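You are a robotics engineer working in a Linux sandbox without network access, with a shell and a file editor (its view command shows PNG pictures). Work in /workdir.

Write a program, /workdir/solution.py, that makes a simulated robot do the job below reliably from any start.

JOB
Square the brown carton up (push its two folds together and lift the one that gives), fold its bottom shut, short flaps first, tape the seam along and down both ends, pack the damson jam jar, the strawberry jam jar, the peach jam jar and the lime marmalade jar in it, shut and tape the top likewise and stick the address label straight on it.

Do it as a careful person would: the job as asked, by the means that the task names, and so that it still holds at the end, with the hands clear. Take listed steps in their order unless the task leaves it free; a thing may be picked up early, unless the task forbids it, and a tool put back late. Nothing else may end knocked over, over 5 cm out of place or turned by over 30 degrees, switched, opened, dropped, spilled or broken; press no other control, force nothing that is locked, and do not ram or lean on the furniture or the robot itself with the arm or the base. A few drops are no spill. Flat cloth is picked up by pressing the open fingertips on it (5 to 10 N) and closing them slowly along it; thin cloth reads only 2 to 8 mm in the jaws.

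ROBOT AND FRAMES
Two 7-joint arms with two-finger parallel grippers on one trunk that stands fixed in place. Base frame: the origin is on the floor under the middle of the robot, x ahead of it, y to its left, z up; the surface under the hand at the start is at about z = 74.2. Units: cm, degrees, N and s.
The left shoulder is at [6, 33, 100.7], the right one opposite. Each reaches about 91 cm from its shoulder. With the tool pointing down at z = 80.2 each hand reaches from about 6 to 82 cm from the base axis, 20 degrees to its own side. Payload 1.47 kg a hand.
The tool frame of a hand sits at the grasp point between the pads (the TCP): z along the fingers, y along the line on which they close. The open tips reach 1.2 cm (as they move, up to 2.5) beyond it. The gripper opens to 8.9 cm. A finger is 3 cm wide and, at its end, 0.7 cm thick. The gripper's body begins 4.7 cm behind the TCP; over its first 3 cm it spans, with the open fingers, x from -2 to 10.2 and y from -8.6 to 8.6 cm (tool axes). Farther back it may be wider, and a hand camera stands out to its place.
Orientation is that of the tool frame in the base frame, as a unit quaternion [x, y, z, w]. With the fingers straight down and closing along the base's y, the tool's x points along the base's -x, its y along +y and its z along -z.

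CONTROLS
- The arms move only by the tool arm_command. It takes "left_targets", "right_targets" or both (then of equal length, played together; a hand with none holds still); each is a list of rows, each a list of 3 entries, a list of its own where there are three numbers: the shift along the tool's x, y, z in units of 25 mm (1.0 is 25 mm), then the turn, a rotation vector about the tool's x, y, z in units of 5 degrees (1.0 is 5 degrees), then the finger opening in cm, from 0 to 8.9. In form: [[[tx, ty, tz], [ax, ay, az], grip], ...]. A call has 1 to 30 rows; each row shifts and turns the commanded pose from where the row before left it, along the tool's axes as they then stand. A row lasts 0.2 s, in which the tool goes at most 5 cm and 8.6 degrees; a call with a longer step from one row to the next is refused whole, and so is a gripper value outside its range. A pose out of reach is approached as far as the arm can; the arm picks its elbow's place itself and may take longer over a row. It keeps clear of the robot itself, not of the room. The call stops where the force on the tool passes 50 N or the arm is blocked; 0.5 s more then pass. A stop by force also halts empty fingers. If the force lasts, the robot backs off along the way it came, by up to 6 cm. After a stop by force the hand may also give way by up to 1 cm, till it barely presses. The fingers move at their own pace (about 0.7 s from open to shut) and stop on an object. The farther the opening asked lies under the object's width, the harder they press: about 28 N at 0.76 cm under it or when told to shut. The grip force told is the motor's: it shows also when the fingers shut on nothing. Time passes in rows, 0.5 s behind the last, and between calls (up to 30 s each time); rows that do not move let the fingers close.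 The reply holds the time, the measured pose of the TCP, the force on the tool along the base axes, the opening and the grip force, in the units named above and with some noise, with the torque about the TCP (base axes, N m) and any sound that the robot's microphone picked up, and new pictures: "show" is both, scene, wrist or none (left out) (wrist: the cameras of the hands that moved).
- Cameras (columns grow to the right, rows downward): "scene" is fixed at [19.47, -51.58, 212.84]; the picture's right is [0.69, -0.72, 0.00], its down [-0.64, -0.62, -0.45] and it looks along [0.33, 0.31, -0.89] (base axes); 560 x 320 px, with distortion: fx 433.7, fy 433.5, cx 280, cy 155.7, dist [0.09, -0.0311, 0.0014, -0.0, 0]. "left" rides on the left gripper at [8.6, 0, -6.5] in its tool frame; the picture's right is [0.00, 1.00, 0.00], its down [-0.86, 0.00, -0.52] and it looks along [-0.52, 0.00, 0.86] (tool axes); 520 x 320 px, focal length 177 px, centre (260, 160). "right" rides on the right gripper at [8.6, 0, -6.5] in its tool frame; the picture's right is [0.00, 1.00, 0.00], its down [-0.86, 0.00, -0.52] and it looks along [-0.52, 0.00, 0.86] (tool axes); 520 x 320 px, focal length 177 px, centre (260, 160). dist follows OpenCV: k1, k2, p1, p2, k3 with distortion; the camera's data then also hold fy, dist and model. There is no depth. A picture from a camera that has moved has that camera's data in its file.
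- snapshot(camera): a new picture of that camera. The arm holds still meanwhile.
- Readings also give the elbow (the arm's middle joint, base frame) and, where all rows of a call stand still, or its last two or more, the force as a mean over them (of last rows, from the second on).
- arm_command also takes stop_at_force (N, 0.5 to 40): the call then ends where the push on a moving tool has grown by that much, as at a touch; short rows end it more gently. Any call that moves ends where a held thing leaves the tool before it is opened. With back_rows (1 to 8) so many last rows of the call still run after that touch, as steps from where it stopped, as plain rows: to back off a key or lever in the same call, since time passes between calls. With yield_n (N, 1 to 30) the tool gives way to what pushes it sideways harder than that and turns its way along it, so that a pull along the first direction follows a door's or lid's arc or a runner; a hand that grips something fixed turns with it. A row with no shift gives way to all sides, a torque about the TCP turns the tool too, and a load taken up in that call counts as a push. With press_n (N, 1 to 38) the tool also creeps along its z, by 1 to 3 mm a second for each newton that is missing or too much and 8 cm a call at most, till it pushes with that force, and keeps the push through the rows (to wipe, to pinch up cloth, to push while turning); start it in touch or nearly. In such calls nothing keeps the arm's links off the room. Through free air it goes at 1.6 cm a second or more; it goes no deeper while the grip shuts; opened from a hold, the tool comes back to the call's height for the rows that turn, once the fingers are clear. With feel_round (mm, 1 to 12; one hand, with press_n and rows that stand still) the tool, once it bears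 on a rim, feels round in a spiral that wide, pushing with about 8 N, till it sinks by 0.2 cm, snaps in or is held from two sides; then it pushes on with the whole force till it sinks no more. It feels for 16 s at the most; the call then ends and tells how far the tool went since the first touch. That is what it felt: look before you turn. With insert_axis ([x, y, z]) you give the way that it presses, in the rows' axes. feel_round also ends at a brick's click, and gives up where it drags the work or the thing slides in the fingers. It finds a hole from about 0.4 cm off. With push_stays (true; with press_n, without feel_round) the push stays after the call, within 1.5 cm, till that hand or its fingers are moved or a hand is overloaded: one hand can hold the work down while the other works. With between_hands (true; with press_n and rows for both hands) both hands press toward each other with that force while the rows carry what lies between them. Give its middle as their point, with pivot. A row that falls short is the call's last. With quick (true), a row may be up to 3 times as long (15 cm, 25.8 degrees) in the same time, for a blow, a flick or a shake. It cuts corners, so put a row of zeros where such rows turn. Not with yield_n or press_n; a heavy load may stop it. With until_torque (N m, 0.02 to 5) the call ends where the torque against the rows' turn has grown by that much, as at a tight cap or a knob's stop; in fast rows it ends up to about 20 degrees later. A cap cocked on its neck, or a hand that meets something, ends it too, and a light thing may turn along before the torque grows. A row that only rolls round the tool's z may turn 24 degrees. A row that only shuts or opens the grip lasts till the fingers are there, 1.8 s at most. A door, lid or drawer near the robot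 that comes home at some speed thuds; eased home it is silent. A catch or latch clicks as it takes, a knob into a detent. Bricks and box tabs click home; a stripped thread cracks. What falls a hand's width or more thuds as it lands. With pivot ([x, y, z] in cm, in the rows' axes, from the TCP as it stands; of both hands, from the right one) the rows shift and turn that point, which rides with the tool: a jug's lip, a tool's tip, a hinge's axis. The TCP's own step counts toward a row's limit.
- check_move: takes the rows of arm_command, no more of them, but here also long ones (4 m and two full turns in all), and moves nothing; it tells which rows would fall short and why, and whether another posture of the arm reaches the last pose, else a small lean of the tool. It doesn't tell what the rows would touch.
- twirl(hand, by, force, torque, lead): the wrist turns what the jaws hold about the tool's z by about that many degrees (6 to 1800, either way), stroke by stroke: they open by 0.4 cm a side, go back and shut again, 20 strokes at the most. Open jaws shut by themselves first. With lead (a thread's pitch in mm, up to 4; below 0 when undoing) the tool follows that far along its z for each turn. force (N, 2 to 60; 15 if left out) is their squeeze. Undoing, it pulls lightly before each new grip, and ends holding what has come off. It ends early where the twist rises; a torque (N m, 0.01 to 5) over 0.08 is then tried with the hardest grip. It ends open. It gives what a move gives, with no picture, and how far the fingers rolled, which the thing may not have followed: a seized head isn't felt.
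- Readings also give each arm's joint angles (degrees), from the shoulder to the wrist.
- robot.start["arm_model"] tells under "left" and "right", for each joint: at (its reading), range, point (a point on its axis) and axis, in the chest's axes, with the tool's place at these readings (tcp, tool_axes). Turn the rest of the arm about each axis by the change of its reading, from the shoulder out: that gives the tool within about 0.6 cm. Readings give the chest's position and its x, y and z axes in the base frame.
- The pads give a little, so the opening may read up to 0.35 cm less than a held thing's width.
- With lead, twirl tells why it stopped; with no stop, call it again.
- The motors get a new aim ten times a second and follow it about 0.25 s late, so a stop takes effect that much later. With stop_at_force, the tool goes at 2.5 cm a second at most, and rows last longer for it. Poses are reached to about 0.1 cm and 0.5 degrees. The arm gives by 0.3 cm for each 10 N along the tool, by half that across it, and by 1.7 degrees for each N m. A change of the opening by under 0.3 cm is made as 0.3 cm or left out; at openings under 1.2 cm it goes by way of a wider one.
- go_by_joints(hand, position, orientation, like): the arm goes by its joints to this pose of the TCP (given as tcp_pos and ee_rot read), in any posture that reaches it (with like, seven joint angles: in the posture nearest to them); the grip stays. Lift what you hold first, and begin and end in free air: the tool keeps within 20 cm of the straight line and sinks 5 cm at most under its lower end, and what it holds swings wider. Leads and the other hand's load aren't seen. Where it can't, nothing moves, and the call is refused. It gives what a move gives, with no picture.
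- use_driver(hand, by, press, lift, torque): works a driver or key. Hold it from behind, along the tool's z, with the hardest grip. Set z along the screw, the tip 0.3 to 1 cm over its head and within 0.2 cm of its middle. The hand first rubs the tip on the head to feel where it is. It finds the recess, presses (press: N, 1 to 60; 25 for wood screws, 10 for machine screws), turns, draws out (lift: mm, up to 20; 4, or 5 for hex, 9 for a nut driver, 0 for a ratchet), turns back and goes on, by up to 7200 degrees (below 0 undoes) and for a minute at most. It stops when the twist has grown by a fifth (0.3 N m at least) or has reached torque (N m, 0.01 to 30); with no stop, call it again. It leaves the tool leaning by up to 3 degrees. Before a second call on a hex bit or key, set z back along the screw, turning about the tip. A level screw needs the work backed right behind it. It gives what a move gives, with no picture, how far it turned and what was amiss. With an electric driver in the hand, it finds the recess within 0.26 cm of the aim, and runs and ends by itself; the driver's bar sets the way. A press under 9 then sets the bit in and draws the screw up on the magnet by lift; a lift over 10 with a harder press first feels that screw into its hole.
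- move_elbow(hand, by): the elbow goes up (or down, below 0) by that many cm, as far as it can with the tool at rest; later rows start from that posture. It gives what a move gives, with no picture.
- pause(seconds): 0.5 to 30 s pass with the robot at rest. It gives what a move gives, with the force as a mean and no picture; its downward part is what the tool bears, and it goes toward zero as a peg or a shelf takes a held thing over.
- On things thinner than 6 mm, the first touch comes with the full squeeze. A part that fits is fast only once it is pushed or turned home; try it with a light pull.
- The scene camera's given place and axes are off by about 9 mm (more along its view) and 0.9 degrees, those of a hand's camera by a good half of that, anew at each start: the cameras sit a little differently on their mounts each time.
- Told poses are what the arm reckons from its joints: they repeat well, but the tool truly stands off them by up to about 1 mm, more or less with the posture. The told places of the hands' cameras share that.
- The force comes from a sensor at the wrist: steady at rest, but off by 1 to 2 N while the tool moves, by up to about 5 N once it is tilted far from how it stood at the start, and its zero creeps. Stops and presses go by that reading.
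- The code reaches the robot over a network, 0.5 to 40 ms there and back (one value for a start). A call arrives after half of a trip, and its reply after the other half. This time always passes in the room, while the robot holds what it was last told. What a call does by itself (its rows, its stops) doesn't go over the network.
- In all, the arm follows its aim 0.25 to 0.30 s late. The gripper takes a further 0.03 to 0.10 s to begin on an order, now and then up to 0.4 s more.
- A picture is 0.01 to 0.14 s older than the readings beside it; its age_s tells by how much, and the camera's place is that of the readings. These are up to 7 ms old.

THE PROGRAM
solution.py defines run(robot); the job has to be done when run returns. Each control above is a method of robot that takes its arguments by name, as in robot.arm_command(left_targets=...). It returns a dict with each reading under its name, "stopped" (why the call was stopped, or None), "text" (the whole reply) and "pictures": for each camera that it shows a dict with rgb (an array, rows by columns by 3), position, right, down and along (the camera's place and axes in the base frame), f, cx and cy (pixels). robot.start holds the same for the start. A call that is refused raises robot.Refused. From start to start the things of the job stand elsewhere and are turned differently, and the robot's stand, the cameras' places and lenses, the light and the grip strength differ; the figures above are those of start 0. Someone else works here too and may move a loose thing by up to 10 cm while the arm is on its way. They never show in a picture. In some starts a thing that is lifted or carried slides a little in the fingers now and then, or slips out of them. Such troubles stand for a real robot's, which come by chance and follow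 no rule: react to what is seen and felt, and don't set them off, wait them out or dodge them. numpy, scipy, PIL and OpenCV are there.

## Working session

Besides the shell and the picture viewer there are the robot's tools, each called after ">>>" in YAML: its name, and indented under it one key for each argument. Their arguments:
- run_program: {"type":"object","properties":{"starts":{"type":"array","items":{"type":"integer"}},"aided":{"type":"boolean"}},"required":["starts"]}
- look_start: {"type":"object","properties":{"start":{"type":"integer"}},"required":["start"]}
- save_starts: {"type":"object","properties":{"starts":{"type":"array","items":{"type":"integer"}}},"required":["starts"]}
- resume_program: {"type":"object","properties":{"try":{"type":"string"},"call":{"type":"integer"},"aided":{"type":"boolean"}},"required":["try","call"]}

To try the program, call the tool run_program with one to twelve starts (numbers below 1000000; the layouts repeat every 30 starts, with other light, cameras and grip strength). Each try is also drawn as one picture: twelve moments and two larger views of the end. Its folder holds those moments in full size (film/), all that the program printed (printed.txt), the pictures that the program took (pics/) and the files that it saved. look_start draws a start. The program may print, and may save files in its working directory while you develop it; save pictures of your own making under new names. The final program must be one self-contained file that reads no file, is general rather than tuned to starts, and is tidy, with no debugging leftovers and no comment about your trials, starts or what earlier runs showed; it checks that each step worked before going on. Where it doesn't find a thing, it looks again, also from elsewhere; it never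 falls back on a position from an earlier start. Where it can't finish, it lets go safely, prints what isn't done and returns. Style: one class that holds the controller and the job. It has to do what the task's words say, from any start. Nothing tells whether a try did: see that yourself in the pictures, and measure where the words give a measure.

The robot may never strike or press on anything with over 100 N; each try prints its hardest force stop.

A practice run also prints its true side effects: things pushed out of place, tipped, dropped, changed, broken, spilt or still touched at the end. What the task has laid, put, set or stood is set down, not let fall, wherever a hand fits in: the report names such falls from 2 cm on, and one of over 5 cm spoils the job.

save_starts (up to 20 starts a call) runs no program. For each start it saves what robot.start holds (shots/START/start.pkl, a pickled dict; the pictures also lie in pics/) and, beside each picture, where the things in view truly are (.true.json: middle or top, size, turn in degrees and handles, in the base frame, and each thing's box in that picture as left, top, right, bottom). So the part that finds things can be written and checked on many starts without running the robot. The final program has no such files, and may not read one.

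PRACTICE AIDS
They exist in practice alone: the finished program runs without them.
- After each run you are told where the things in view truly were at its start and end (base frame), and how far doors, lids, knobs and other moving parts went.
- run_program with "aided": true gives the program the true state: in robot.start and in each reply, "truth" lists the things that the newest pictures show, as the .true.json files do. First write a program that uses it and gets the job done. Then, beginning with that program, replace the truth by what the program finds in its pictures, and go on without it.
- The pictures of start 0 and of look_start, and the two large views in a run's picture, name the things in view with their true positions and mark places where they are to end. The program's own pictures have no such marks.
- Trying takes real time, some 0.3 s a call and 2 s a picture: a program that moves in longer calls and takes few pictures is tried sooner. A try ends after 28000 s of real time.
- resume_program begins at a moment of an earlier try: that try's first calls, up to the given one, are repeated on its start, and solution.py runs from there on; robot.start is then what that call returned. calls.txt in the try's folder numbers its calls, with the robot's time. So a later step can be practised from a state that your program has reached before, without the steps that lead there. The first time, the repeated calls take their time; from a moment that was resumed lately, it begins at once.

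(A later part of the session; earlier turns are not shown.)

View /workdir/v/s0_scene.png

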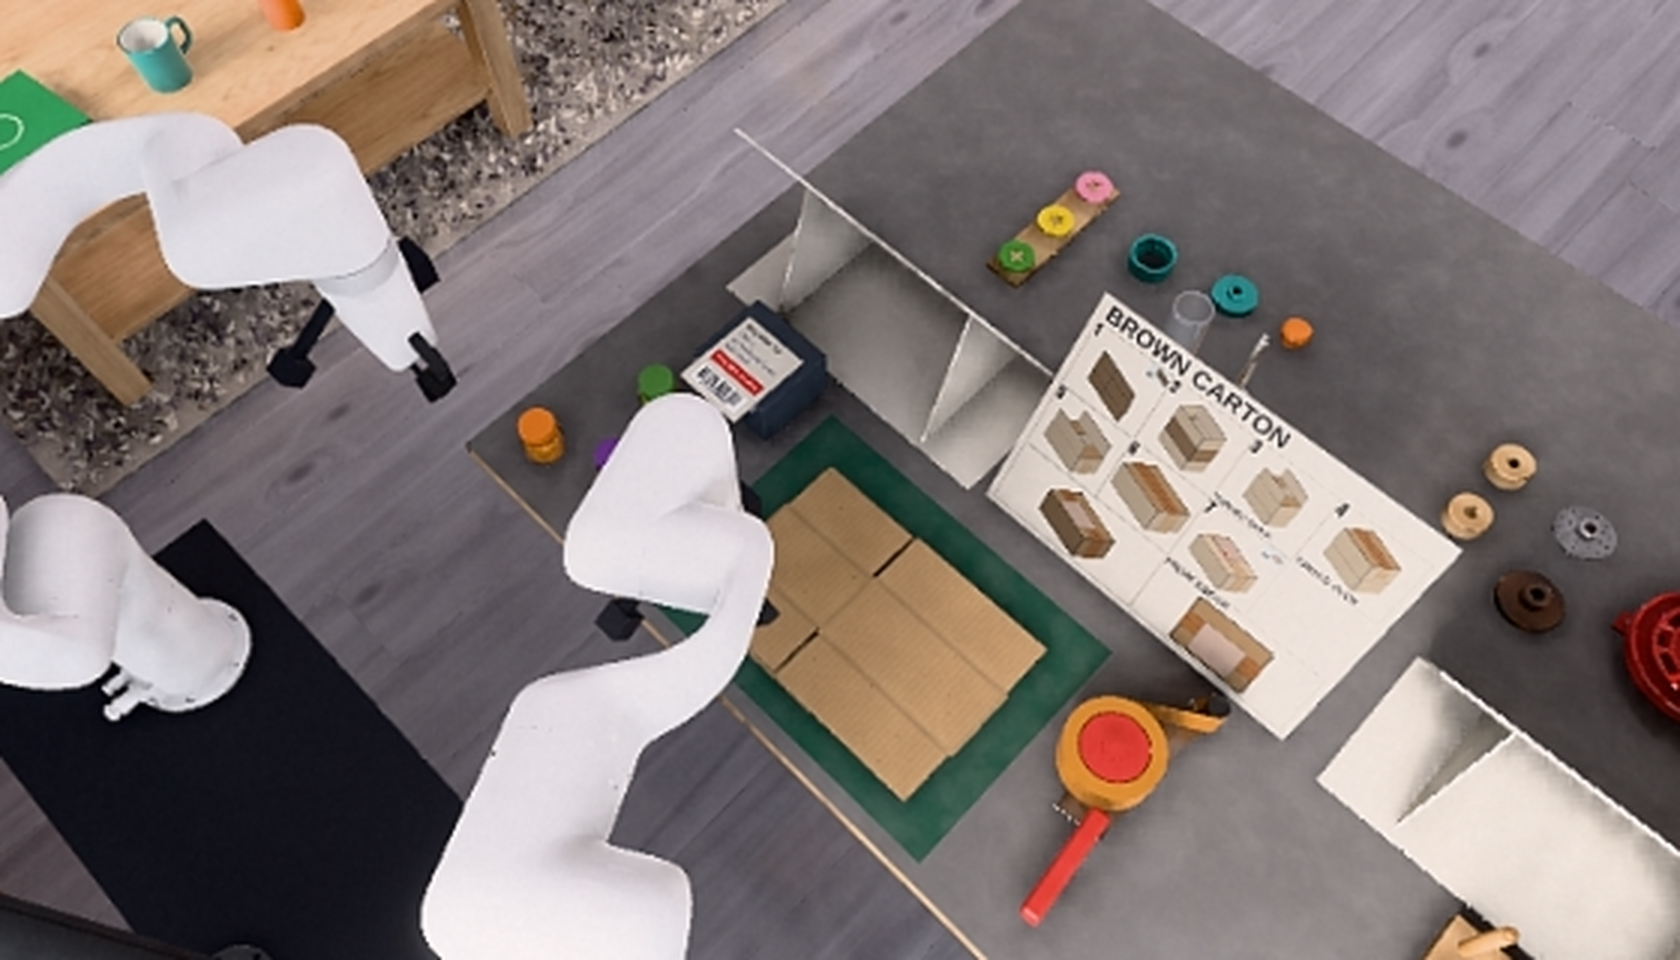

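View /workdir/v/s0_right.png

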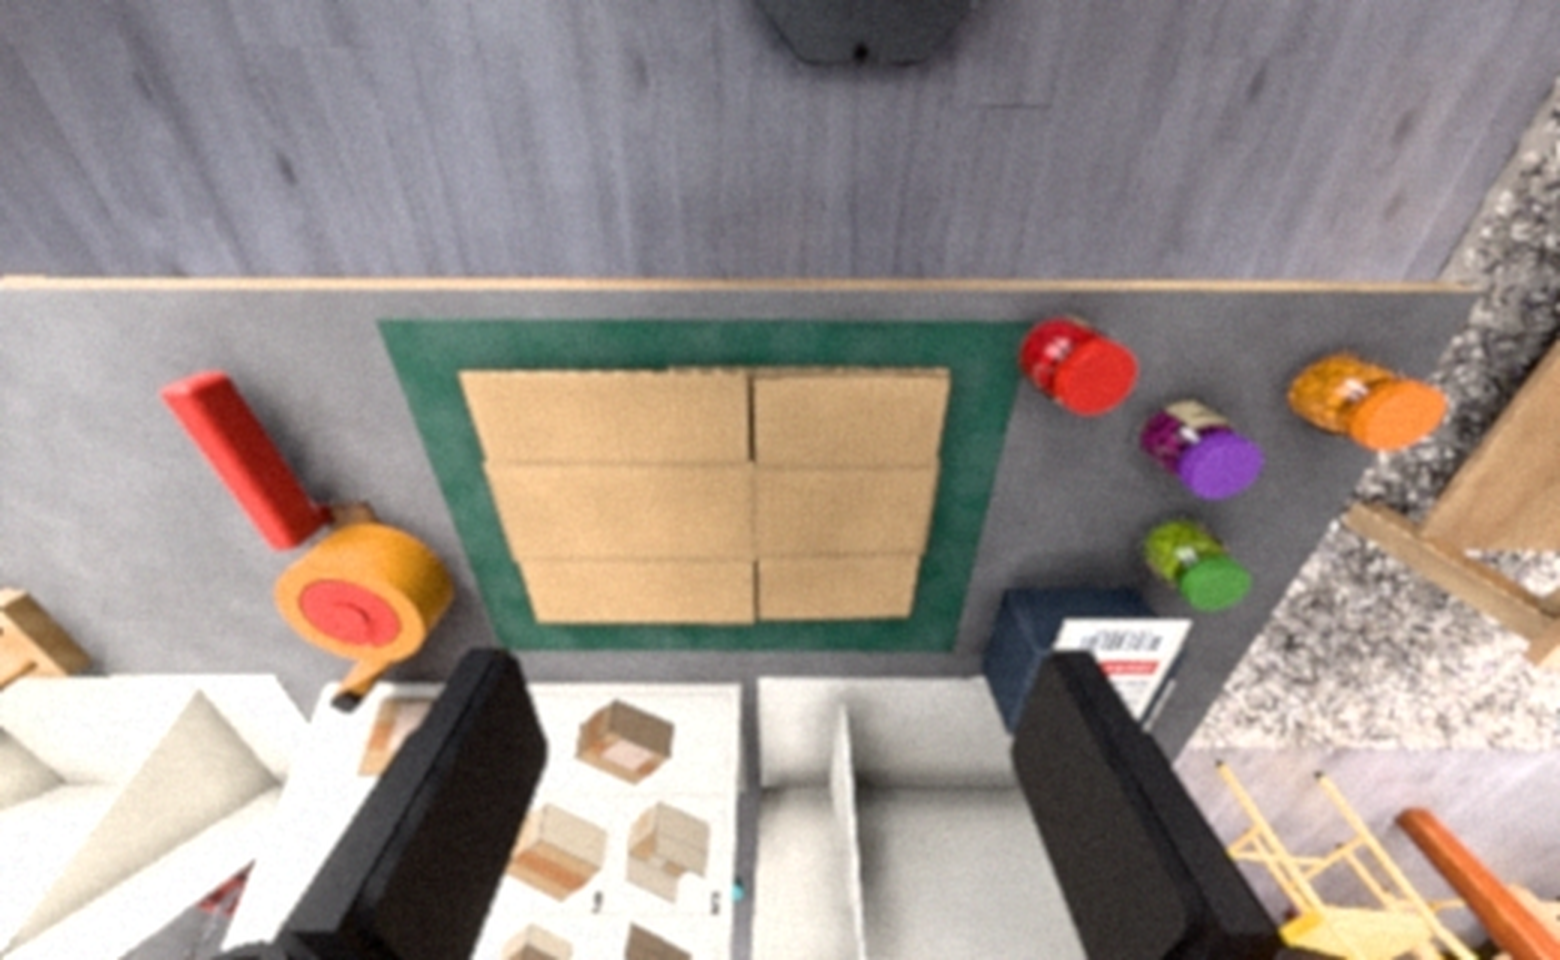

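```bash
cd /workdir; python3 -c "
from PIL import Image, ImageDraw
for k in range(3):
    W=Image.new('RGB',(560*3,320*4))
    for i in range(10):
        s=k*10+i
        im=Image.open(f'shots/{s}/pics/000_scene.png').convert('RGB').resize((560,320)); ImageDraw.Draw(im).text((4,4),str(s),fill=(255,0,0))
        W.paste(im,((i%3)*560,(i//3)*320))
    W.save(f'v/all_scene{k}.png')
"
python3 -c "
import json
for s in range(30):
    T={}
    for c in ['scene','left','right']:
        for t in json.load(open(f'/workdir/shots/{s}/pics/000_{c}.true.json'))['things']: T[t['name']]=t
    print(s,[ (n[:14],t.get('centre',t.get('top')),t.get('size'),t.get('yaw')) for n,t in T.items() if 'flap' not in n and 'wall' not in n])
"
```

```text
0 [('brown carton', [60.0, -11.0, 74.4], [20.0, 9.1, 0.4], -90.0), ('damson jam jar', [53.1, 16.0, 77.1], [5.0, 5.0, 6.2], -117.0), ('brown carton i', [56.0, -11.0, 81.5], [18.8, 12.8], -90.0), ('strawberry jam', [47.0, 5.7, 77.2], [5.0, 5.0, 6.2], 133.0), ('peach jam jar', [49.5, 25.4, 77.1], [5.0, 5.0, 6.2], 138.0), ('lime marmalade', [63.3, 19.9, 77.1], [5.0, 5.0, 6.2], 174.0), ('address label', [71.0, 13.0, 81.5], [9.2, 11.4, 0.0], -90.0)]
1 [('damson jam jar', [42.0, 15.0, 77.1], [5.0, 5.0, 6.2], 100.0), ('brown carton i', [51.0, -16.0, 81.5], [18.8, 12.8], -90.0), ('strawberry jam', [50.8, 21.0, 77.1], [5.0, 5.0, 6.2], 45.0), ('peach jam jar', [43.5, 6.2, 77.1], [5.0, 5.0, 6.2], -52.0), ('lime marmalade', [57.2, 4.9, 77.1], [5.0, 5.0, 6.2], -112.0), ('address label', [66.0, 8.0, 81.5], [9.2, 11.4, 0.0], -90.0), ('label feeder', [68.6, 8.0, 77.7], [12.0, 11.8, 7.5], -90.0)]
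2 [('damson jam jar', [56.5, 10.7, 77.1], [5.0, 5.0, 6.2], 14.0), ('brown carton i', [64.8, -12.7, 81.5], [18.8, 12.8], -97.0), ('strawberry jam', [57.6, 2.0, 77.1], [5.0, 5.0, 6.2], -173.0), ('peach jam jar', [63.5, 21.4, 77.1], [5.0, 5.0, 6.2], 78.0), ('lime marmalade', [64.8, 1.8, 77.1], [5.0, 5.0, 6.2], 9.0), ('address label', [76.0, 8.0, 81.5], [9.2, 11.4, 0.0], -90.0)]
3 [('brown carton', [65.1, -14.5, 74.4], [20.0, 9.1, 0.4], -72.0), ('damson jam jar', [44.9, 10.2, 77.1], [5.0, 5.0, 6.2], -85.0), ('brown carton i', [61.3, -15.7, 81.5], [18.8, 12.8], -72.0), ('strawberry jam', [56.1, 5.8, 77.1], [5.0, 5.0, 6.2], 152.0), ('peach jam jar', [57.3, 18.6, 77.1], [5.0, 5.0, 6.2], 33.0), ('lime marmalade', [47.4, 21.1, 77.1], [5.0, 5.0, 6.2], 178.0), ('address label', [68.4, 7.0, 81.5], [9.2, 11.4, 0.0], -92.0), ('label feeder', [71.0, 7.0, 77.7], [12.0, 11.8, 7.5], -92.0)]
4 [('brown carton', [65.1, -14.0, 74.4], [20.0, 9.1, 0.4], -75.0), ('damson jam jar', [53.7, 23.4, 77.1], [5.0, 5.0, 6.2], 154.0), ('brown carton i', [61.3, -15.1, 81.5], [18.8, 12.8], -75.0), ('strawberry jam', [52.5, 13.9, 77.1], [5.0, 5.0, 6.2], -89.0), ('peach jam jar', [61.1, 10.5, 77.1], [5.0, 5.0, 6.2], 37.0), ('lime marmalade', [66.8, 24.0, 77.1], [5.0, 5.0, 6.2], 21.0), ('address label', [71.0, 13.0, 81.5], [9.2, 11.4, 0.0], -90.0), ('label feeder', [73.6, 13.0, 77.7], [12.0, 11.8, 7.5], -90.0)]
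5 [('damson jam jar', [48.6, 3.6, 77.1], [5.0, 5.0, 6.2], 7.0), ('brown carton i', [50.1, -20.8, 81.5], [18.8, 12.8], -109.0), ('strawberry jam', [41.1, -1.0, 77.1], [5.0, 5.0, 6.2], 173.0), ('peach jam jar', [56.1, 2.2, 77.1], [5.0, 5.0, 6.2], 96.0), ('lime marmalade', [47.7, 16.9, 77.1], [5.0, 5.0, 6.2], 26.0), ('address label', [66.0, 3.0, 81.5], [9.2, 11.4, 0.0], -90.0), ('label feeder', [68.6, 3.0, 77.7], [12.0, 11.8, 7.5], -90.0)]
6 [('damson jam jar', [49.4, 29.7, 77.1], [5.0, 5.0, 6.2], -132.0), ('brown carton i', [56.0, -6.0, 81.5], [18.8, 12.8], -90.0), ('strawberry jam', [58.9, 31.1, 77.1], [5.0, 5.0, 6.2], -117.0), ('peach jam jar', [49.3, 10.7, 77.2], [5.0, 5.0, 6.2], 39.0), ('lime marmalade', [59.0, 13.5, 77.1], [5.0, 5.0, 6.2], -90.0), ('address label', [71.0, 18.0, 81.5], [9.2, 11.4, 0.0], -90.0)]
7 [('damson jam jar', [64.0, 18.1, 77.1], [5.0, 5.0, 6.2], -179.0), ('brown carton i', [66.9, -14.3, 81.5], [18.8, 12.8], -107.0), ('strawberry jam', [57.2, 6.8, 77.1], [5.0, 5.0, 6.2], 48.0), ('peach jam jar', [67.0, 11.0, 77.1], [5.0, 5.0, 6.2], 84.0), ('lime marmalade', [67.4, 3.1, 77.1], [5.0, 5.0, 6.2], 130.0), ('address label', [76.0, 8.0, 81.5], [9.2, 11.4, 0.0], -90.0)]
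8 [('brown carton', [59.7, -20.6, 74.4], [20.0, 9.1, 0.4], -71.0), ('damson jam jar', [48.3, 15.8, 77.1], [5.0, 5.0, 6.2], 20.0), ('brown carton i', [55.9, -21.9, 81.5], [18.8, 12.8], -71.0), ('strawberry jam', [52.7, 3.6, 77.1], [5.0, 5.0, 6.2], 143.0), ('peach jam jar', [73.2, 13.3, 77.1], [5.0, 5.0, 6.2], -105.0), ('lime marmalade', [58.5, 16.5, 77.1], [5.0, 5.0, 6.2], 144.0), ('address label', [69.2, 2.4, 81.5], [9.2, 11.4, 0.0], -89.0), ('label feeder', [71.8, 2.5, 77.7], [12.0, 11.8, 7.5], -89.0)]
9 [('damson jam jar', [48.5, 8.6, 77.1], [5.0, 5.0, 6.2], -107.0), ('brown carton i', [61.7, -24.7, 81.5], [18.8, 12.8], -92.0), ('strawberry jam', [53.1, -3.3, 77.1], [5.0, 5.0, 6.2], 172.0), ('peach jam jar', [57.6, 11.0, 77.1], [5.0, 5.0, 6.2], 164.0), ('lime marmalade', [62.4, 0.1, 77.1], [5.0, 5.0, 6.2], -134.0), ('address label', [71.0, -2.0, 81.5], [9.2, 11.4, 0.0], -90.0)]
10 [('brown carton', [66.4, -3.6, 74.4], [20.0, 9.1, 0.4], -79.0), ('damson jam jar', [54.2, 20.0, 77.1], [5.0, 5.0, 6.2], -176.0), ('brown carton i', [62.5, -4.3, 81.5], [18.8, 12.8], -79.0), ('strawberry jam', [63.7, 22.5, 77.1], [5.0, 5.0, 6.2], 74.0), ('peach jam jar', [63.7, 14.3, 77.1], [5.0, 5.0, 6.2], -64.0), ('lime marmalade', [71.6, 29.2, 77.1], [5.0, 5.0, 6.2], -92.0), ('address label', [74.9, 17.6, 81.5], [9.2, 11.4, 0.0], -87.0)]
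11 [('brown carton', [69.3, -24.0, 74.4], [20.0, 9.1, 0.4], -77.0), ('damson jam jar', [58.6, -0.4, 77.1], [5.0, 5.0, 6.2], 26.0), ('brown carton i', [65.5, -24.9, 81.5], [18.8, 12.8], -77.0), ('strawberry jam', [60.3, 17.1, 77.1], [5.0, 5.0, 6.2], 13.0), ('peach jam jar', [71.0, 18.0, 77.1], [5.0, 5.0, 6.2], -95.0), ('lime marmalade', [58.6, 8.1, 77.1], [5.0, 5.0, 6.2], 110.0), ('address label', [71.2, 2.6, 81.5], [9.2, 11.4, 0.0], -87.0), ('label feeder', [73.8, 2.7, 77.7], [12.0, 11.8, 7.5], -87.0)]
12 [('brown carton', [60.9, -15.5, 74.4], [20.0, 9.1, 0.4], -66.0), ('damson jam jar', [54.4, 24.7, 77.1], [5.0, 5.0, 6.2], -80.0), ('brown carton i', [57.3, -17.1, 81.5], [18.8, 12.8], -66.0), ('strawberry jam', [55.7, 6.3, 77.1], [5.0, 5.0, 6.2], 39.0), ('peach jam jar', [66.1, 25.8, 77.1], [5.0, 5.0, 6.2], 80.0), ('lime marmalade', [58.2, 15.3, 77.1], [5.0, 5.0, 6.2], -108.0), ('address label', [74.0, 12.6, 81.5], [9.2, 11.4, 0.0], -83.0)]
13 [('damson jam jar', [61.7, 13.0, 77.1], [5.0, 5.0, 6.2], 1.0), ('brown carton i', [65.8, -18.0, 81.5], [18.8, 12.8], -103.0), ('strawberry jam', [60.1, 1.7, 77.1], [5.0, 5.0, 6.2], -1.0), ('peach jam jar', [82.0, 19.8, 77.1], [5.0, 5.0, 6.2], -85.0), ('lime marmalade', [69.1, 6.0, 77.1], [5.0, 5.0, 6.2], -88.0), ('address label', [79.7, 7.5, 81.5], [9.2, 11.4, 0.0], -88.0)]
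14 [('brown carton', [50.9, -15.9, 74.4], [20.0, 9.1, 0.4], -62.0), ('damson jam jar', [49.4, 19.8, 77.1], [5.0, 5.0, 6.2], 87.0), ('brown carton i', [47.4, -17.7, 81.5], [18.8, 12.8], -62.0), ('strawberry jam', [58.0, 26.3, 77.1], [5.0, 5.0, 6.2], 88.0), ('peach jam jar', [46.0, 11.2, 77.1], [5.0, 5.0, 6.2], -12.0), ('lime marmalade', [54.8, 11.4, 77.1], [5.0, 5.0, 6.2], -114.0), ('address label', [66.0, 13.0, 81.5], [9.2, 11.4, 0.0], -90.0), ('label feeder', [68.6, 13.0, 77.7], [12.0, 11.8, 7.5], -90.0)]
15 [('damson jam jar', [63.6, 12.1, 77.1], [5.0, 5.0, 6.2], 109.0), ('brown carton i', [60.1, -27.4, 81.5], [18.8, 12.8], -107.0), ('strawberry jam', [51.0, 5.3, 77.1], [5.0, 5.0, 6.2], -60.0), ('peach jam jar', [51.8, -3.2, 77.1], [5.0, 5.0, 6.2], 100.0), ('lime marmalade', [60.0, 0.5, 77.1], [5.0, 5.0, 6.2], 9.0), ('address label', [73.8, -1.8, 81.5], [9.2, 11.4, 0.0], -82.0)]
16 [('brown carton', [61.6, -20.1, 74.4], [20.0, 9.1, 0.4], -90.0), ('damson jam jar', [53.1, 16.0, 77.1], [5.0, 5.0, 6.2], -105.0), ('brown carton i', [57.6, -20.1, 81.5], [18.8, 12.8], -90.0), ('strawberry jam', [52.6, 4.3, 77.1], [5.0, 5.0, 6.2], 130.0), ('peach jam jar', [65.0, 18.1, 77.1], [5.0, 5.0, 6.2], 14.0), ('lime marmalade', [63.2, 5.2, 77.1], [5.0, 5.0, 6.2], 116.0), ('address label', [75.2, 8.2, 81.5], [9.2, 11.4, 0.0], -85.0), ('label feeder', [77.8, 8.4, 77.7], [12.0, 11.8, 7.5], -85.0)]
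17 [('damson jam jar', [58.0, 3.3, 77.1], [5.0, 5.0, 6.2], 87.0), ('brown carton i', [56.9, -20.8, 81.5], [18.8, 12.8], -108.0), ('strawberry jam', [48.9, 4.5, 77.1], [5.0, 5.0, 6.2], 135.0), ('peach jam jar', [53.7, 14.0, 77.1], [5.0, 5.0, 6.2], 19.0), ('lime marmalade', [68.8, 16.2, 77.1], [5.0, 5.0, 6.2], 177.0), ('address label', [71.0, 3.0, 81.5], [9.2, 11.4, 0.0], -90.0)]
18 [('damson jam jar', [52.7, 1.9, 77.1], [5.0, 5.0, 6.2], -3.0), ('brown carton i', [62.9, -24.8, 81.5], [18.8, 12.8], -105.0), ('strawberry jam', [60.8, -6.2, 77.1], [5.0, 5.0, 6.2], 46.0), ('peach jam jar', [53.0, -6.3, 77.1], [5.0, 5.0, 6.2], 178.0), ('lime marmalade', [59.8, 11.0, 77.1], [5.0, 5.0, 6.2], 147.0), ('address label', [71.2, 3.8, 81.5], [9.2, 11.4, 0.0], -86.0)]
19 [('damson jam jar', [65.0, 21.2, 77.1], [5.0, 5.0, 6.2], 55.0), ('brown carton i', [62.8, -12.0, 81.5], [18.8, 12.8], -89.0), ('strawberry jam', [65.4, 10.8, 77.1], [5.0, 5.0, 6.2], 173.0), ('peach jam jar', [74.9, 24.1, 77.1], [5.0, 5.0, 6.2], 25.0), ('lime marmalade', [74.5, 10.0, 77.1], [5.0, 5.0, 6.2], 81.0), ('address label', [86.0, 13.0, 81.5], [9.2, 11.4, 0.0], -90.0)]
20 [('brown carton', [67.3, -26.8, 74.4], [20.0, 9.1, 0.4], -88.0), ('damson jam jar', [59.3, 4.7, 77.1], [5.0, 5.0, 6.2], 158.0), ('brown carton i', [63.3, -27.0, 81.5], [18.8, 12.8], -88.0), ('strawberry jam', [58.8, -4.7, 77.1], [5.0, 5.0, 6.2], -127.0), ('peach jam jar', [66.9, 11.2, 77.1], [5.0, 5.0, 6.2], -7.0), ('lime marmalade', [69.8, -2.0, 77.1], [5.0, 5.0, 6.2], 8.0), ('address label', [80.7, -0.5, 81.5], [9.2, 11.4, 0.0], -89.0)]
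21 [('brown carton', [60.9, -10.0, 74.4], [20.0, 9.1, 0.4], -96.0), ('damson jam jar', [60.5, 24.8, 77.1], [5.0, 5.0, 6.2], 36.0), ('brown carton i', [57.0, -9.6, 81.5], [18.8, 12.8], -96.0), ('strawberry jam', [53.1, 12.2, 77.1], [5.0, 5.0, 6.2], -3.0), ('peach jam jar', [73.3, 24.4, 77.1], [5.0, 5.0, 6.2], -159.0), ('lime marmalade', [60.8, 7.7, 77.1], [5.0, 5.0, 6.2], -64.0), ('address label', [74.9, 11.9, 81.5], [9.2, 11.4, 0.0], -92.0)]
22 [('damson jam jar', [60.3, 21.1, 77.1], [5.0, 5.0, 6.2], 140.0), ('brown carton i', [67.1, -17.1, 81.5], [18.8, 12.8], -107.0), ('strawberry jam', [60.4, 8.1, 77.1], [5.0, 5.0, 6.2], -168.0), ('peach jam jar', [70.6, 21.1, 77.1], [5.0, 5.0, 6.2], -137.0), ('lime marmalade', [68.1, 4.4, 77.1], [5.0, 5.0, 6.2], 112.0), ('address label', [81.0, 8.0, 81.5], [9.2, 11.4, 0.0], -90.0), ('red tape gun', [73.0, -58.3, 76.9], [30.7, 12.5, 5.8], 11.0)]
23 [('brown carton', [59.8, -12.6, 74.4], [20.0, 9.1, 0.4], -109.0), ('damson jam jar', [52.1, 20.0, 77.1], [5.0, 5.0, 6.2], 113.0), ('brown carton i', [56.1, -11.3, 81.5], [18.8, 12.8], -109.0), ('strawberry jam', [60.2, 9.1, 77.1], [5.0, 5.0, 6.2], -101.0), ('peach jam jar', [50.4, 8.8, 77.1], [5.0, 5.0, 6.2], -55.0), ('lime marmalade', [63.7, 23.5, 77.1], [5.0, 5.0, 6.2], 173.0), ('address label', [71.0, 13.0, 81.5], [9.2, 11.4, 0.0], -90.0), ('label feeder', [73.6, 13.0, 77.7], [12.0, 11.8, 7.5], -90.0)]
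24 [('damson jam jar', [54.4, 28.8, 77.1], [5.0, 5.0, 6.2], -106.0), ('brown carton i', [58.3, -6.9, 81.5], [18.8, 12.8], -84.0), ('strawberry jam', [51.2, 10.3, 77.2], [5.0, 5.0, 6.2], -150.0), ('peach jam jar', [64.7, 31.6, 77.1], [5.0, 5.0, 6.2], -54.0), ('lime marmalade', [64.0, 13.5, 77.1], [5.0, 5.0, 6.2], -90.0), ('address label', [76.0, 18.0, 81.5], [9.2, 11.4, 0.0], -90.0)]
25 [('damson jam jar', [54.3, 12.7, 77.1], [5.0, 5.0, 6.2], -138.0), ('brown carton i', [60.0, -6.3, 81.5], [18.8, 12.8], -106.0), ('strawberry jam', [66.8, 30.8, 77.1], [5.0, 5.0, 6.2], -143.0), ('peach jam jar', [55.1, 21.5, 77.1], [5.0, 5.0, 6.2], -79.0), ('lime marmalade', [63.9, 15.2, 77.1], [5.0, 5.0, 6.2], -143.0), ('address label', [75.0, 19.0, 81.5], [9.2, 11.4, 0.0], -90.0), ('label feeder', [77.6, 19.0, 77.7], [12.0, 11.8, 7.5], -90.0)]
26 [('damson jam jar', [53.5, 23.1, 77.1], [5.0, 5.0, 6.2], -109.0), ('brown carton i', [61.0, -11.0, 81.5], [18.8, 12.8], -90.0), ('strawberry jam', [66.5, 17.0, 77.1], [5.0, 5.0, 6.2], 94.0), ('peach jam jar', [69.4, 24.0, 77.1], [5.0, 5.0, 6.2], -108.0), ('lime marmalade', [55.0, 6.7, 77.1], [5.0, 5.0, 6.2], -114.0), ('address label', [76.0, 13.0, 81.5], [9.2, 11.4, 0.0], -90.0)]
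27 [('damson jam jar', [66.8, 30.6, 77.1], [5.0, 5.0, 6.2], 35.0), ('brown carton i', [60.3, -8.9, 81.5], [18.8, 12.8], -88.0), ('strawberry jam', [54.2, 24.4, 77.1], [5.0, 5.0, 6.2], 105.0), ('peach jam jar', [66.3, 16.6, 77.1], [5.0, 5.0, 6.2], 141.0), ('lime marmalade', [58.2, 16.0, 77.1], [5.0, 5.0, 6.2], 169.0), ('address label', [76.0, 18.0, 81.5], [9.2, 11.4, 0.0], -90.0)]
28 [('brown carton', [66.8, -31.1, 74.4], [20.0, 9.1, 0.4], -98.0), ('damson jam jar', [59.6, -5.8, 77.1], [5.0, 5.0, 6.2], 28.0), ('brown carton i', [62.8, -30.6, 81.5], [18.8, 12.8], -98.0), ('strawberry jam', [58.4, 11.2, 77.1], [5.0, 5.0, 6.2], -7.0), ('peach jam jar', [68.8, 10.1, 77.1], [5.0, 5.0, 6.2], -137.0), ('lime marmalade', [67.8, -8.7, 77.1], [5.0, 5.0, 6.2], -176.0), ('address label', [79.4, -0.8, 81.5], [9.2, 11.4, 0.0], -87.0), ('label feeder', [82.0, -0.7, 77.7], [12.0, 11.8, 7.5], -87.0)]
29 [('damson jam jar', [49.4, 6.7, 77.1], [5.0, 5.0, 6.2], 110.0), ('brown carton i', [51.8, -27.2, 81.5], [18.8, 12.8], -71.0), ('strawberry jam', [42.0, 2.2, 77.1], [5.0, 5.0, 6.2], 86.0), ('peach jam jar', [63.7, 17.0, 77.1], [5.0, 5.0, 6.2], -143.0), ('lime marmalade', [50.9, -1.8, 77.1], [5.0, 5.0, 6.2], -91.0), ('address label', [64.7, 4.3, 81.5], [9.2, 11.4, 0.0], -82.0)]
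```

View /workdir/v/all_scene0.png

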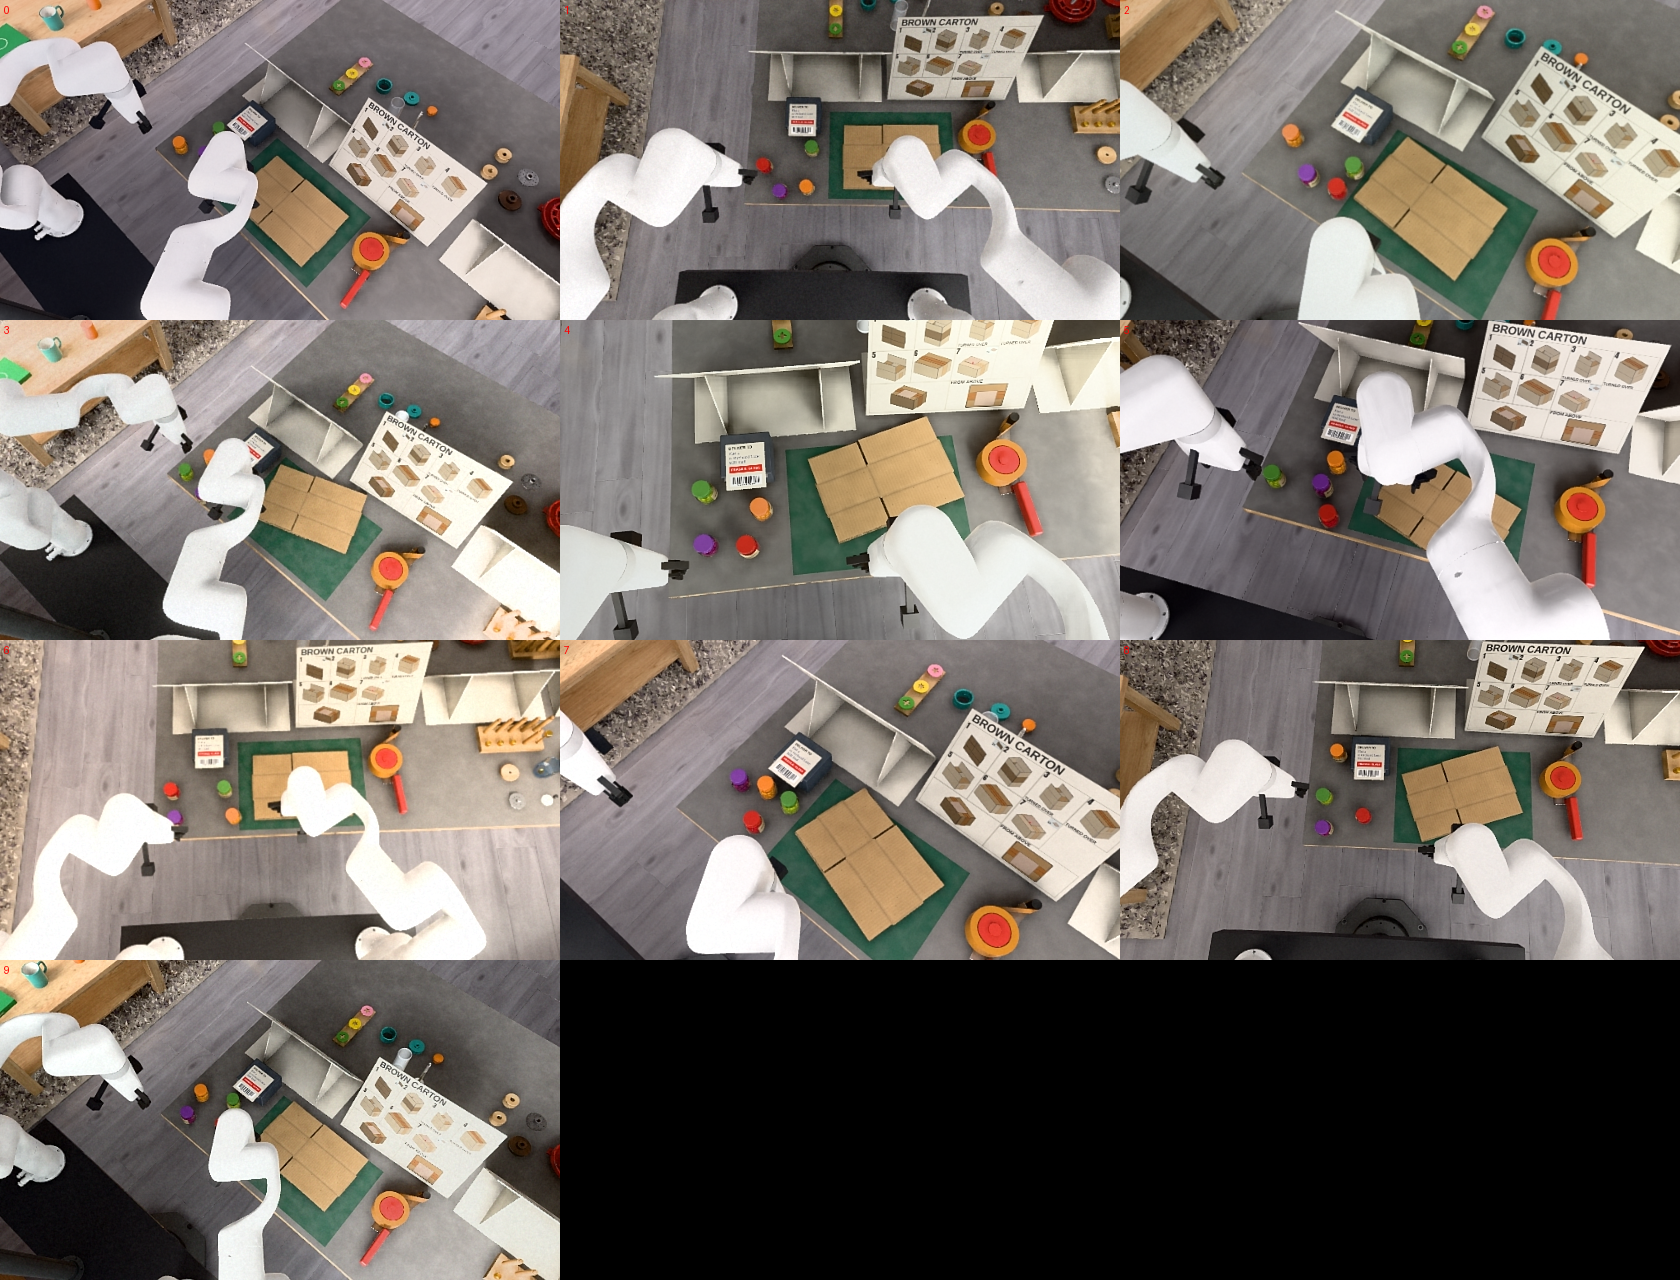

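```bash
cd /workdir; mkdir -p dev; cat > dev/lib0.py <<'EOF'
import numpy as np, cv2, json, pickle
from scipy.spatial.transform import Rotation as Rot

def unit(v):
    v=np.asarray(v,float); return v/np.linalg.norm(v)
def frame(z,y):
    z=unit(z); y=np.asarray(y,float); y=unit(y-z*(y@z)); return np.column_stack([np.cross(y,z),y,z])
def frame_zx(z,x):
    z=unit(z); x=np.asarray(x,float); x=unit(x-z*(x@z)); return np.column_stack([x,np.cross(z,x),z])
def rot(axis,deg): return Rot.from_rotvec(unit(axis)*np.radians(deg)).as_matrix()
X,Y,Z=np.eye(3)
DOWN=frame(-Z,Y)
CAM_P=np.array([8.6,0,-6.5]); CAM_R=np.array([[0,1,0],[-0.856,0,-0.517],[-0.517,0,0.856]]).T

class B:
    def __init__(s,robot):
        s.r=robot; s.last=robot.start; s.cmd={}; s.grip={}
        for h in('left','right'):
            s.cmd[h]=s.pose(h); s.grip[h]=min(8.9,s.last[h+'_gripper_width'])
    def pose(s,h): return np.array(s.last[h+'_tcp_pos'],float),Rot.from_quat(s.last[h+'_ee_rot']).as_matrix()
    def take(s,rep):
        s.last={**s.last,**rep}; return rep
    def rows(s,p,R,path):
        out=[]
        for q,Q,g in path:
            t=R.T@(q-p)/2.5; a=np.degrees(Rot.from_matrix(R.T@Q).as_rotvec())/5
            out.append([t.tolist(),a.tolist(),float(g)]); p,R=q,Q
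        return out
    def play(s,paths,verbose=True,**kw):
        n=max(len(v) for v in paths.values())
        for h in paths: paths[h]=paths[h]+[paths[h][-1]]*(n-len(paths[h]))
        for i in range(0,n,30):
            a={h+'_targets':s.rows(*s.cmd[h],v[i:i+30]) for h,v in paths.items()}
            rep=s.take(s.r.arm_command(**a,**kw))
            for h,v in paths.items():
                q,Q,g=v[i:i+30][-1]; s.grip[h]=g
                s.cmd[h]=(q,Q)
                if rep['stopped'] or 'press_n' in kw or 'yield_n' in kw or np.linalg.norm(s.pose(h)[0]-q)>1.0: s.cmd[h]=s.pose(h)
                if verbose: print(h,'want',np.round(q,2),'at',s.last[h+'_tcp_pos'],'dR %.1f'%np.degrees(Rot.from_matrix(Q.T@s.pose(h)[1]).magnitude()),'F',s.last[h+'_contact_force'],'w',s.last[h+'_gripper_width'],'ff',s.last[h+'_finger_force'],'J',s.last[h+'_joint angles'],rep['stopped'] or '')
            if rep['stopped']: break
        return rep
    def line(s,h,p=None,R=None,g=None,v=4.0,w=8.0,n=None,start=None):
        p0,R0=start or s.cmd[h]
        p=p0 if p is None else np.array(p,float); R=R0 if R is None else R; g=s.grip[h] if g is None else g
        rv=Rot.from_matrix(R0.T@R).as_rotvec()
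        n=n or max(1,int(np.ceil(max(np.linalg.norm(p-p0)/v,np.degrees(np.linalg.norm(rv))/w))))
        return [(p0+(p-p0)*k/n,R0@Rot.from_rotvec(rv*k/n).as_matrix(),g) for k in range(1,n+1)]
    def go(s,h,p=None,R=None,g=None,v=4.0,w=8.0,n=None,**kw):
        return s.play({h:s.line(h,p,R,g,v,w,n)},**kw)
    def joints(s,h,p,R,like=None):
        kw={} if like is None else {'like':list(like)}
        s.take(s.r.go_by_joints(hand=h,position=[float(x) for x in p],orientation=Rot.from_matrix(R).as_quat().tolist(),**kw)); s.cmd[h]=s.pose(h)
        print('joints',h,s.last[h+'_tcp_pos'],s.last[h+'_joint angles'])
    def snap(s,c):
        return s.take(s.r.snapshot(camera=c))['pictures'][c]
    def campose(s,eye,at,down):
        al=unit(np.array(at,float)-eye); d=np.asarray(down,float); d=unit(d-al*(d@al)); C=np.column_stack([np.cross(d,al),d,al])
        R=C@CAM_R.T; u,_,vt=np.linalg.svd(R); R=u@vt
        return np.array(eye,float)-R@CAM_P,R
EOF
cat > dev/e1.py <<'EOF'
def run(robot):
    b=B(robot)
    print([k for k in robot.start]); print(dir(robot))
    def look(h,eye,at,down):
        p,R=b.campose(np.array(eye,float),at,down); rep=b.go(h,p,R); b.snap(h); return rep
    rep=b.go('right',g=8.9)
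    print(rep['text'])
    b.go('right',[45,-20,110])
    look('right',[62,-30,108],[90,-30,88],[1,0,1])
    look('right',[70,-22,100],[90,-22,88],[1,0,1])
    look('right',[70,-38,100],[90,-38,88],[1,0,1])
    look('right',[66,-30,95],[84,-30,78],[1,0,1])
    look('right',[60,-50,105],[60,-50,74],[1,0,0])
    look('right',[66,-50,98],[68,-50,74],[1,0,0])
    look('right',[55,-50,98],[55,-50,74],[1,0,0])
    look('right',[65,-35,95],[65,-52,76],[0,-1,0])
    b.go('right',[45,-40,110],DOWN)
    look('left',[60,13,100],[70,13,80],[1,0,0])
    b.snap('scene')
EOF
cat dev/lib0.py dev/e1.py > solution.py
```

```text
(no output)
```

>>> run_program:
  starts: [0]
  aided: true

```text
start 0: the program ran to its end; ended at 23 s after 22 calls; force stops 0; side effects: none; picture: runs/004_start0/film.png
truly, at the start (base frame, cm): brown carton middle [60.0, -11.0, 74.4], turned -90.0 degrees; damson jam jar middle [53.1, 16.0, 77.1], turned -117.0 degrees; brown carton inside top [56.0, -11.0, 81.5], turned -90.0 degrees; strawberry jam jar middle [47.0, 5.7, 77.2], turned 133.0 degrees; peach jam jar middle [49.5, 25.4, 77.1], turned 138.0 degrees; lime marmalade jar middle [63.3, 19.9, 77.1], turned 174.0 degrees; address label middle [71.0, 13.0, 81.5], turned -90.0 degrees; brown carton left bottom flap middle [52.3, -8.0, 75.0], turned to 0.0 degrees (shut 90.0, open 0.0); brown carton front bottom flap middle [51.9, -11.0, 74.4], turned to 0.0 degrees (shut 90.0, open 0.0); brown carton back bottom flap middle [51.9, -25.0, 75.3], turned to 0.0 degrees (shut 90.0, open 0.0); brown carton left wall middle [60.0, -8.0, 75.0], turned to 2.0 degrees (shut 90.0, open 0.0); brown carton back wall middle [60.0, -25.0, 75.3], turned to 178.0 degrees (shut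 90.0, open 0.0); brown carton left top flap middle [67.7, -8.0, 75.0], turned to 0.0 degrees (shut 90.0, open 0.0); brown carton front top flap middle [68.1, -11.0, 74.4], turned to 0.0 degrees (shut 90.0, open 0.0); brown carton back top flap middle [68.1, -25.0, 75.3], turned to 0.0 degrees (shut 90.0, open 0.0)
truly, at the end (base frame, cm): brown carton middle [60.0, -11.0, 74.4], turned -90.0 degrees; damson jam jar middle [53.1, 16.0, 77.1], turned -117.0 degrees; brown carton inside top [56.0, -11.0, 81.5], turned -90.0 degrees; strawberry jam jar middle [47.0, 5.7, 77.2], turned 133.0 degrees; peach jam jar middle [49.5, 25.4, 77.1], turned 138.0 degrees; lime marmalade jar middle [63.3, 19.9, 77.1], turned 174.0 degrees; address label middle [71.0, 13.0, 81.5], turned -90.0 degrees; label feeder middle [73.6, 13.0, 77.7], turned -90.0 degrees; biscuit press leaflet middle [90.6, 6.0, 87.3], turned 90.0 degrees; brown carton left top flap middle [67.7, -8.0, 75.0], turned to 0.0 degrees (shut 90.0, open 0.0); brown carton left wall middle [60.0, -8.0, 75.0], turned to 2.0 degrees (shut 90.0, open 0.0); brown carton front top flap middle [68.1, -11.0, 74.4], turned to 0.0 degrees (shut 90.0, open 0.0); brown carton left bottom flap middle [52.3, -8.0, 75.0], turned to 0.0 degrees (shut 90.0, open 0.0); brown carton front bottom flap middle [51.9, -11.0, 74.4], turned to 0.0 degrees (shut 90.0, open 0.0); brown carton back bottom flap middle [51.9, -25.0, 75.3], turned to 0.0 degrees (shut 90.0, open 0.0); red tape gun middle [63.4, -48.3, 76.9], turned 5.0 degrees
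truly, parts that move: brown carton left bottom flap turns from 90 (shut) to 0 (open) degrees: 0 at the start, 0 to 0 on the way, 0 at the end; brown carton front bottom flap turns from 90 (shut) to 0 (open) degrees: 0 at the start, 0 to 0 on the way, 0 at the end; brown carton back bottom flap turns from 90 (shut) to 0 (open) degrees: 0 at the start, 0 to 0 on the way, 0 at the end; brown carton left wall turns from 90 (shut) to 0 (open) degrees: 2 at the start, 2 to 2 on the way, 2 at the end; brown carton back wall turns from 90 (shut) to 0 (open) degrees: 178 at the start, 178 to 178 on the way, 178 at the end; brown carton left top flap turns from 90 (shut) to 0 (open) degrees: 0 at the start, 0 to 0 on the way, 0 at the end; brown carton front top flap turns from 90 (shut) to 0 (open) degrees: 0 at the start, 0 to 0 on the way, 0 at the end; brown carton back top flap turns from 90 (shut) to 0 (open) degrees: 0 at the start, 0 to 0 on the way, 0 at the end
9, -4.4, 76.1, -148.7] 
clock: 0.8
left_tcp_pos: [39.82, 23.61, 107.85]
left_ee_rot: [0.0, 1.0, -0.002, 0.001]
left_contact_force: [0.0, 0.0, 0.0]
left_mean force: [-0.02, 0.04, -0.02]
left_torque: [0.0, 0.0, -0.01]
left_gripper_width: 8.88
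left_finger_force: 0.1
left_joint angles: [36.0, -26.0, -16.0, 122.5, -6.9, 82.5, -157.6]
left_elbow: [0.11, 39.11, 129.19]
right_tcp_pos: [44.43, -12.96, 104.95]
right_ee_rot: [0.0, 1.0, 0.0, 0.0]
right_contact_force: [0.1, 0.0, 0.1]
right_mean force: [0.06, 0.03, 0.09]
right_torque: [0.0, 0.02, 0.0]
right_gripper_width: 8.88
right_finger_force: 0.2
right_joint angles: [55.6, -10.0, -25.7, 112.9, -4.4, 76.1, -148.7]
right_elbow: [7.6, -34.61, 130.39]
right joints allow a turn about the tool's z of: [330.0, -30.0]
chest position: [0.01, 0.0, 100.69]
chest axes: [[1.0, 0.0, 0.0], [0.0, 1.0, 0.0], [0.0, 0.0, 1.0]]
right want [ 45. -20. 110.] at [45.02, -20.03, 110.07] dR 0.2 F [-0.2, -0.3, 0.1] w 8.88 ff 0.0 J [51.9, -14.9, -28.6, 108.4, -7.0, 84.7, -155.3] 
right want [ 72.47 -30.   105.44] at [72.43, -30.11, 105.35] dR 0.2 F [0.4, -0.5, -0.4] w 8.88 ff 0.1 J [-0.5, 19.4, 4.0, 86.0, -3.1, 51.4, -175.5] 
right want [ 80.64 -22.    98.28] at [80.64, -21.94, 98.33] dR 0.3 F [0.0, -0.4, 0.1] w 8.88 ff 0.1 J [7.2, 38.8, 3.4, 69.8, -9.3, 44.4, -165.6] 
right want [ 80.64 -38.    98.28] at [80.7, -37.87, 98.24] dR 0.2 F [0.2, -0.5, -0.3] w 8.88 ff 0.2 J [-19.8, 38.9, 23.0, 72.7, -17.6, 43.5, -175.1] 
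right want [ 76.02 -30.    91.04] at [76.07, -29.95, 91.0] dR 0.6 F [0.3, -0.5, 0.1] w 8.88 ff 0.1 J [-13.0, 39.3, 22.1, 78.4, -19.3, 49.7, -166.5] 
right want [ 64.   -50.    94.99] at [68.33, -42.79, 93.56] dR 16.7 F [-0.2, -0.2, 0.8] w 8.88 ff 0.1 J [-22.5, 67.5, 66.6, 28.9, -58.0, 113.5, -175.5] 
right want [ 70.82 -50.    88.36] at [68.27, -42.99, 93.59] dR 11.9 F [-0.3, -0.1, 0.4] w 8.88 ff 0.0 J [-22.7, 67.4, 66.5, 29.0, -58.0, 113.6, -175.7] 
right want [ 59.   -50.    87.99] at [58.97, -49.93, 87.94] dR 0.3 F [-0.6, 0.3, 0.4] w 8.88 ff 0.3 J [-39.5, 66.6, 64.9, 50.4, -53.8, 118.4, -174.8] 
right want [ 65.   -44.66  90.21] at [64.98, -44.73, 90.16] dR 0.2 F [-0.2, -0.1, 0.2] w 8.88 ff 0.0 J [-53.4, 47.3, 66.0, 88.0, -54.6, 77.8, -69.2] 
right want [ 45. -40. 110.] at [44.9, -40.05, 109.95] dR 0.6 F [0.0, -0.1, 0.7] w 8.88 ff 0.1 J [-97.1, 51.8, 124.2, 107.9, -42.2, 103.3, -151.6] 
left want [68.06 13.   92.84] at [68.02, 13.06, 92.75] dR 0.4 F [0.3, 0.3, -0.3] w 8.88 ff 0.0 J [25.6, 45.9, -15.5, 57.1, 12.4, 83.1, -168.0]
```

```bash
cd /workdir; ls runs/004_start0 runs/004_start0/pics runs/004_start0/film; head -c 1500 runs/004_start0/printed.txt; cat runs/004_start0/calls.txt | cut -c1-200 | head -8
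cat > dev/mont.py <<'EOF'
import sys
from PIL import Image, ImageDraw
# usage: mont.py out cols scale files...
out,cols,sc=sys.argv[1],int(sys.argv[2]),float(sys.argv[3]); fs=sys.argv[4:]
ims=[Image.open(f).convert('RGB') for f in fs]
ims=[im.resize((int(im.width*sc),int(im.height*sc)),Image.LANCZOS) for im in ims]
w=max(i.width for i in ims); h=max(i.height for i in ims)
W=Image.new('RGB',(w*min(cols,len(ims)),h*((len(ims)+cols-1)//cols)))
for k,(im,f) in enumerate(zip(ims,fs)):
    ImageDraw.Draw(im).text((3,3),f.split('/')[-1],fill=(255,255,0)); W.paste(im,((k%cols)*w,(k//cols)*h))
W.save(out)
EOF
```

```text
runs/004_start0:
calls.txt
film
film.png
pics
printed.txt
solution.py

runs/004_start0/film:
00_0s.png
01_6s.png
02_6s.png
03_11s.png
04_11s.png
05_17s.png
06_17s.png
07_23s.png
08_23s.png
09_23s.png
10_23s.png
11_23s.png

runs/004_start0/pics:
000_left.json
000_left.png
000_right.json
000_right.png
000_scene.json
000_scene.png
004_right.json
004_right.png
007_right.json
007_right.png
009_right.json
009_right.png
011_right.json
011_right.png
014_right.json
014_right.png
016_right.json
016_right.png
018_right.json
018_right.png
021_right.json
021_right.png
025_left.json
025_left.png
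026_scene.json
026_scene.png
['stopped', 'text', 'clock', 'left_tcp_pos', 'left_ee_rot', 'left_contact_force', 'left_torque', 'left_gripper_width', 'left_finger_force', 'left_joint angles', 'left_elbow', 'right_tcp_pos', 'right_ee_rot', 'right_contact_force', 'right_torque', 'right_gripper_width', 'right_finger_force', 'right_joint angles', 'right_elbow', 'chest position', 'chest axes', 'truth', 'pictures', 'arm_model']
['Refused', '__class__', '__delattr__', '__dict__', '__dir__', '__doc__', '__eq__', '__firstlineno__', '__format__', '__ge__', '__getattr__', '__getattribute__', '__getstate__', '__gt__', '__hash__', '__init__', '__init_subclass__', '__le__', '__lt__', '__module__', '__ne__', '__new__', '__reduce__', '__reduce_ex__', '__repr__', '__setattr__', '__sizeof__', '__static_attributes__', '__str__', '__subclasshook__', '__weakref__', '_answer', '_n', 'start']
right want [ 44.43 -12.96 104.95] at [44.43, -12.96, 104.95] dR 0.0 F [0.1, 0.0, 0.1] w 8.88 ff 0.2 J [55.6, -10.0, -25.7, 112.9, -4.4, 76.1, -148.7] 
clock: 0.8
left_tcp_pos: [39.82, 23.61, 107.85]
left_ee_rot: [0.0, 1.0, -0.002, 0.001]
left_contact_force: [0.0, 0.0, 0.0]
left_mean force: [-0.02, 0.04, -0.02]
left_torque: [0.0, 0.0, -0.01]
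left_gripper_width: 8.88
left_finger_force: 0.1
left_joint angles: [36.0, -26.0, -16.0, 122.5, -6.9, 82.5, -157.6]
left_elbow: [0.11, 39.11, 129.19]
right_tcp_pos: [44.43, -12.96, 104.95]
right_ee_rot: [0.0, 1.0, 0.0, 0.0]
right_contact_force: [0.1, 0.0, 0.1]
right_mean force: [0.06, 0.03, 0.09]
right_to1 0.8 s arm_command
2 1.9 s arm_command
3 4.3 s arm_command
4 4.3 s snapshot
5 5.8 s arm_command
6 5.8 s snapshot
7 8.0 s arm_command
8 8.0 s snapshot
```

```bash
cd /workdir; P=runs/004_start0/pics; python3 dev/mont.py v/a.png 2 1.7 $P/004_right.png $P/007_right.png $P/009_right.png $P/011_right.png; python3 dev/mont.py v/b.png 2 1.7 $P/014_right.png $P/018_right.png $P/021_right.png $P/025_left.png
```

```text
(no output)
```

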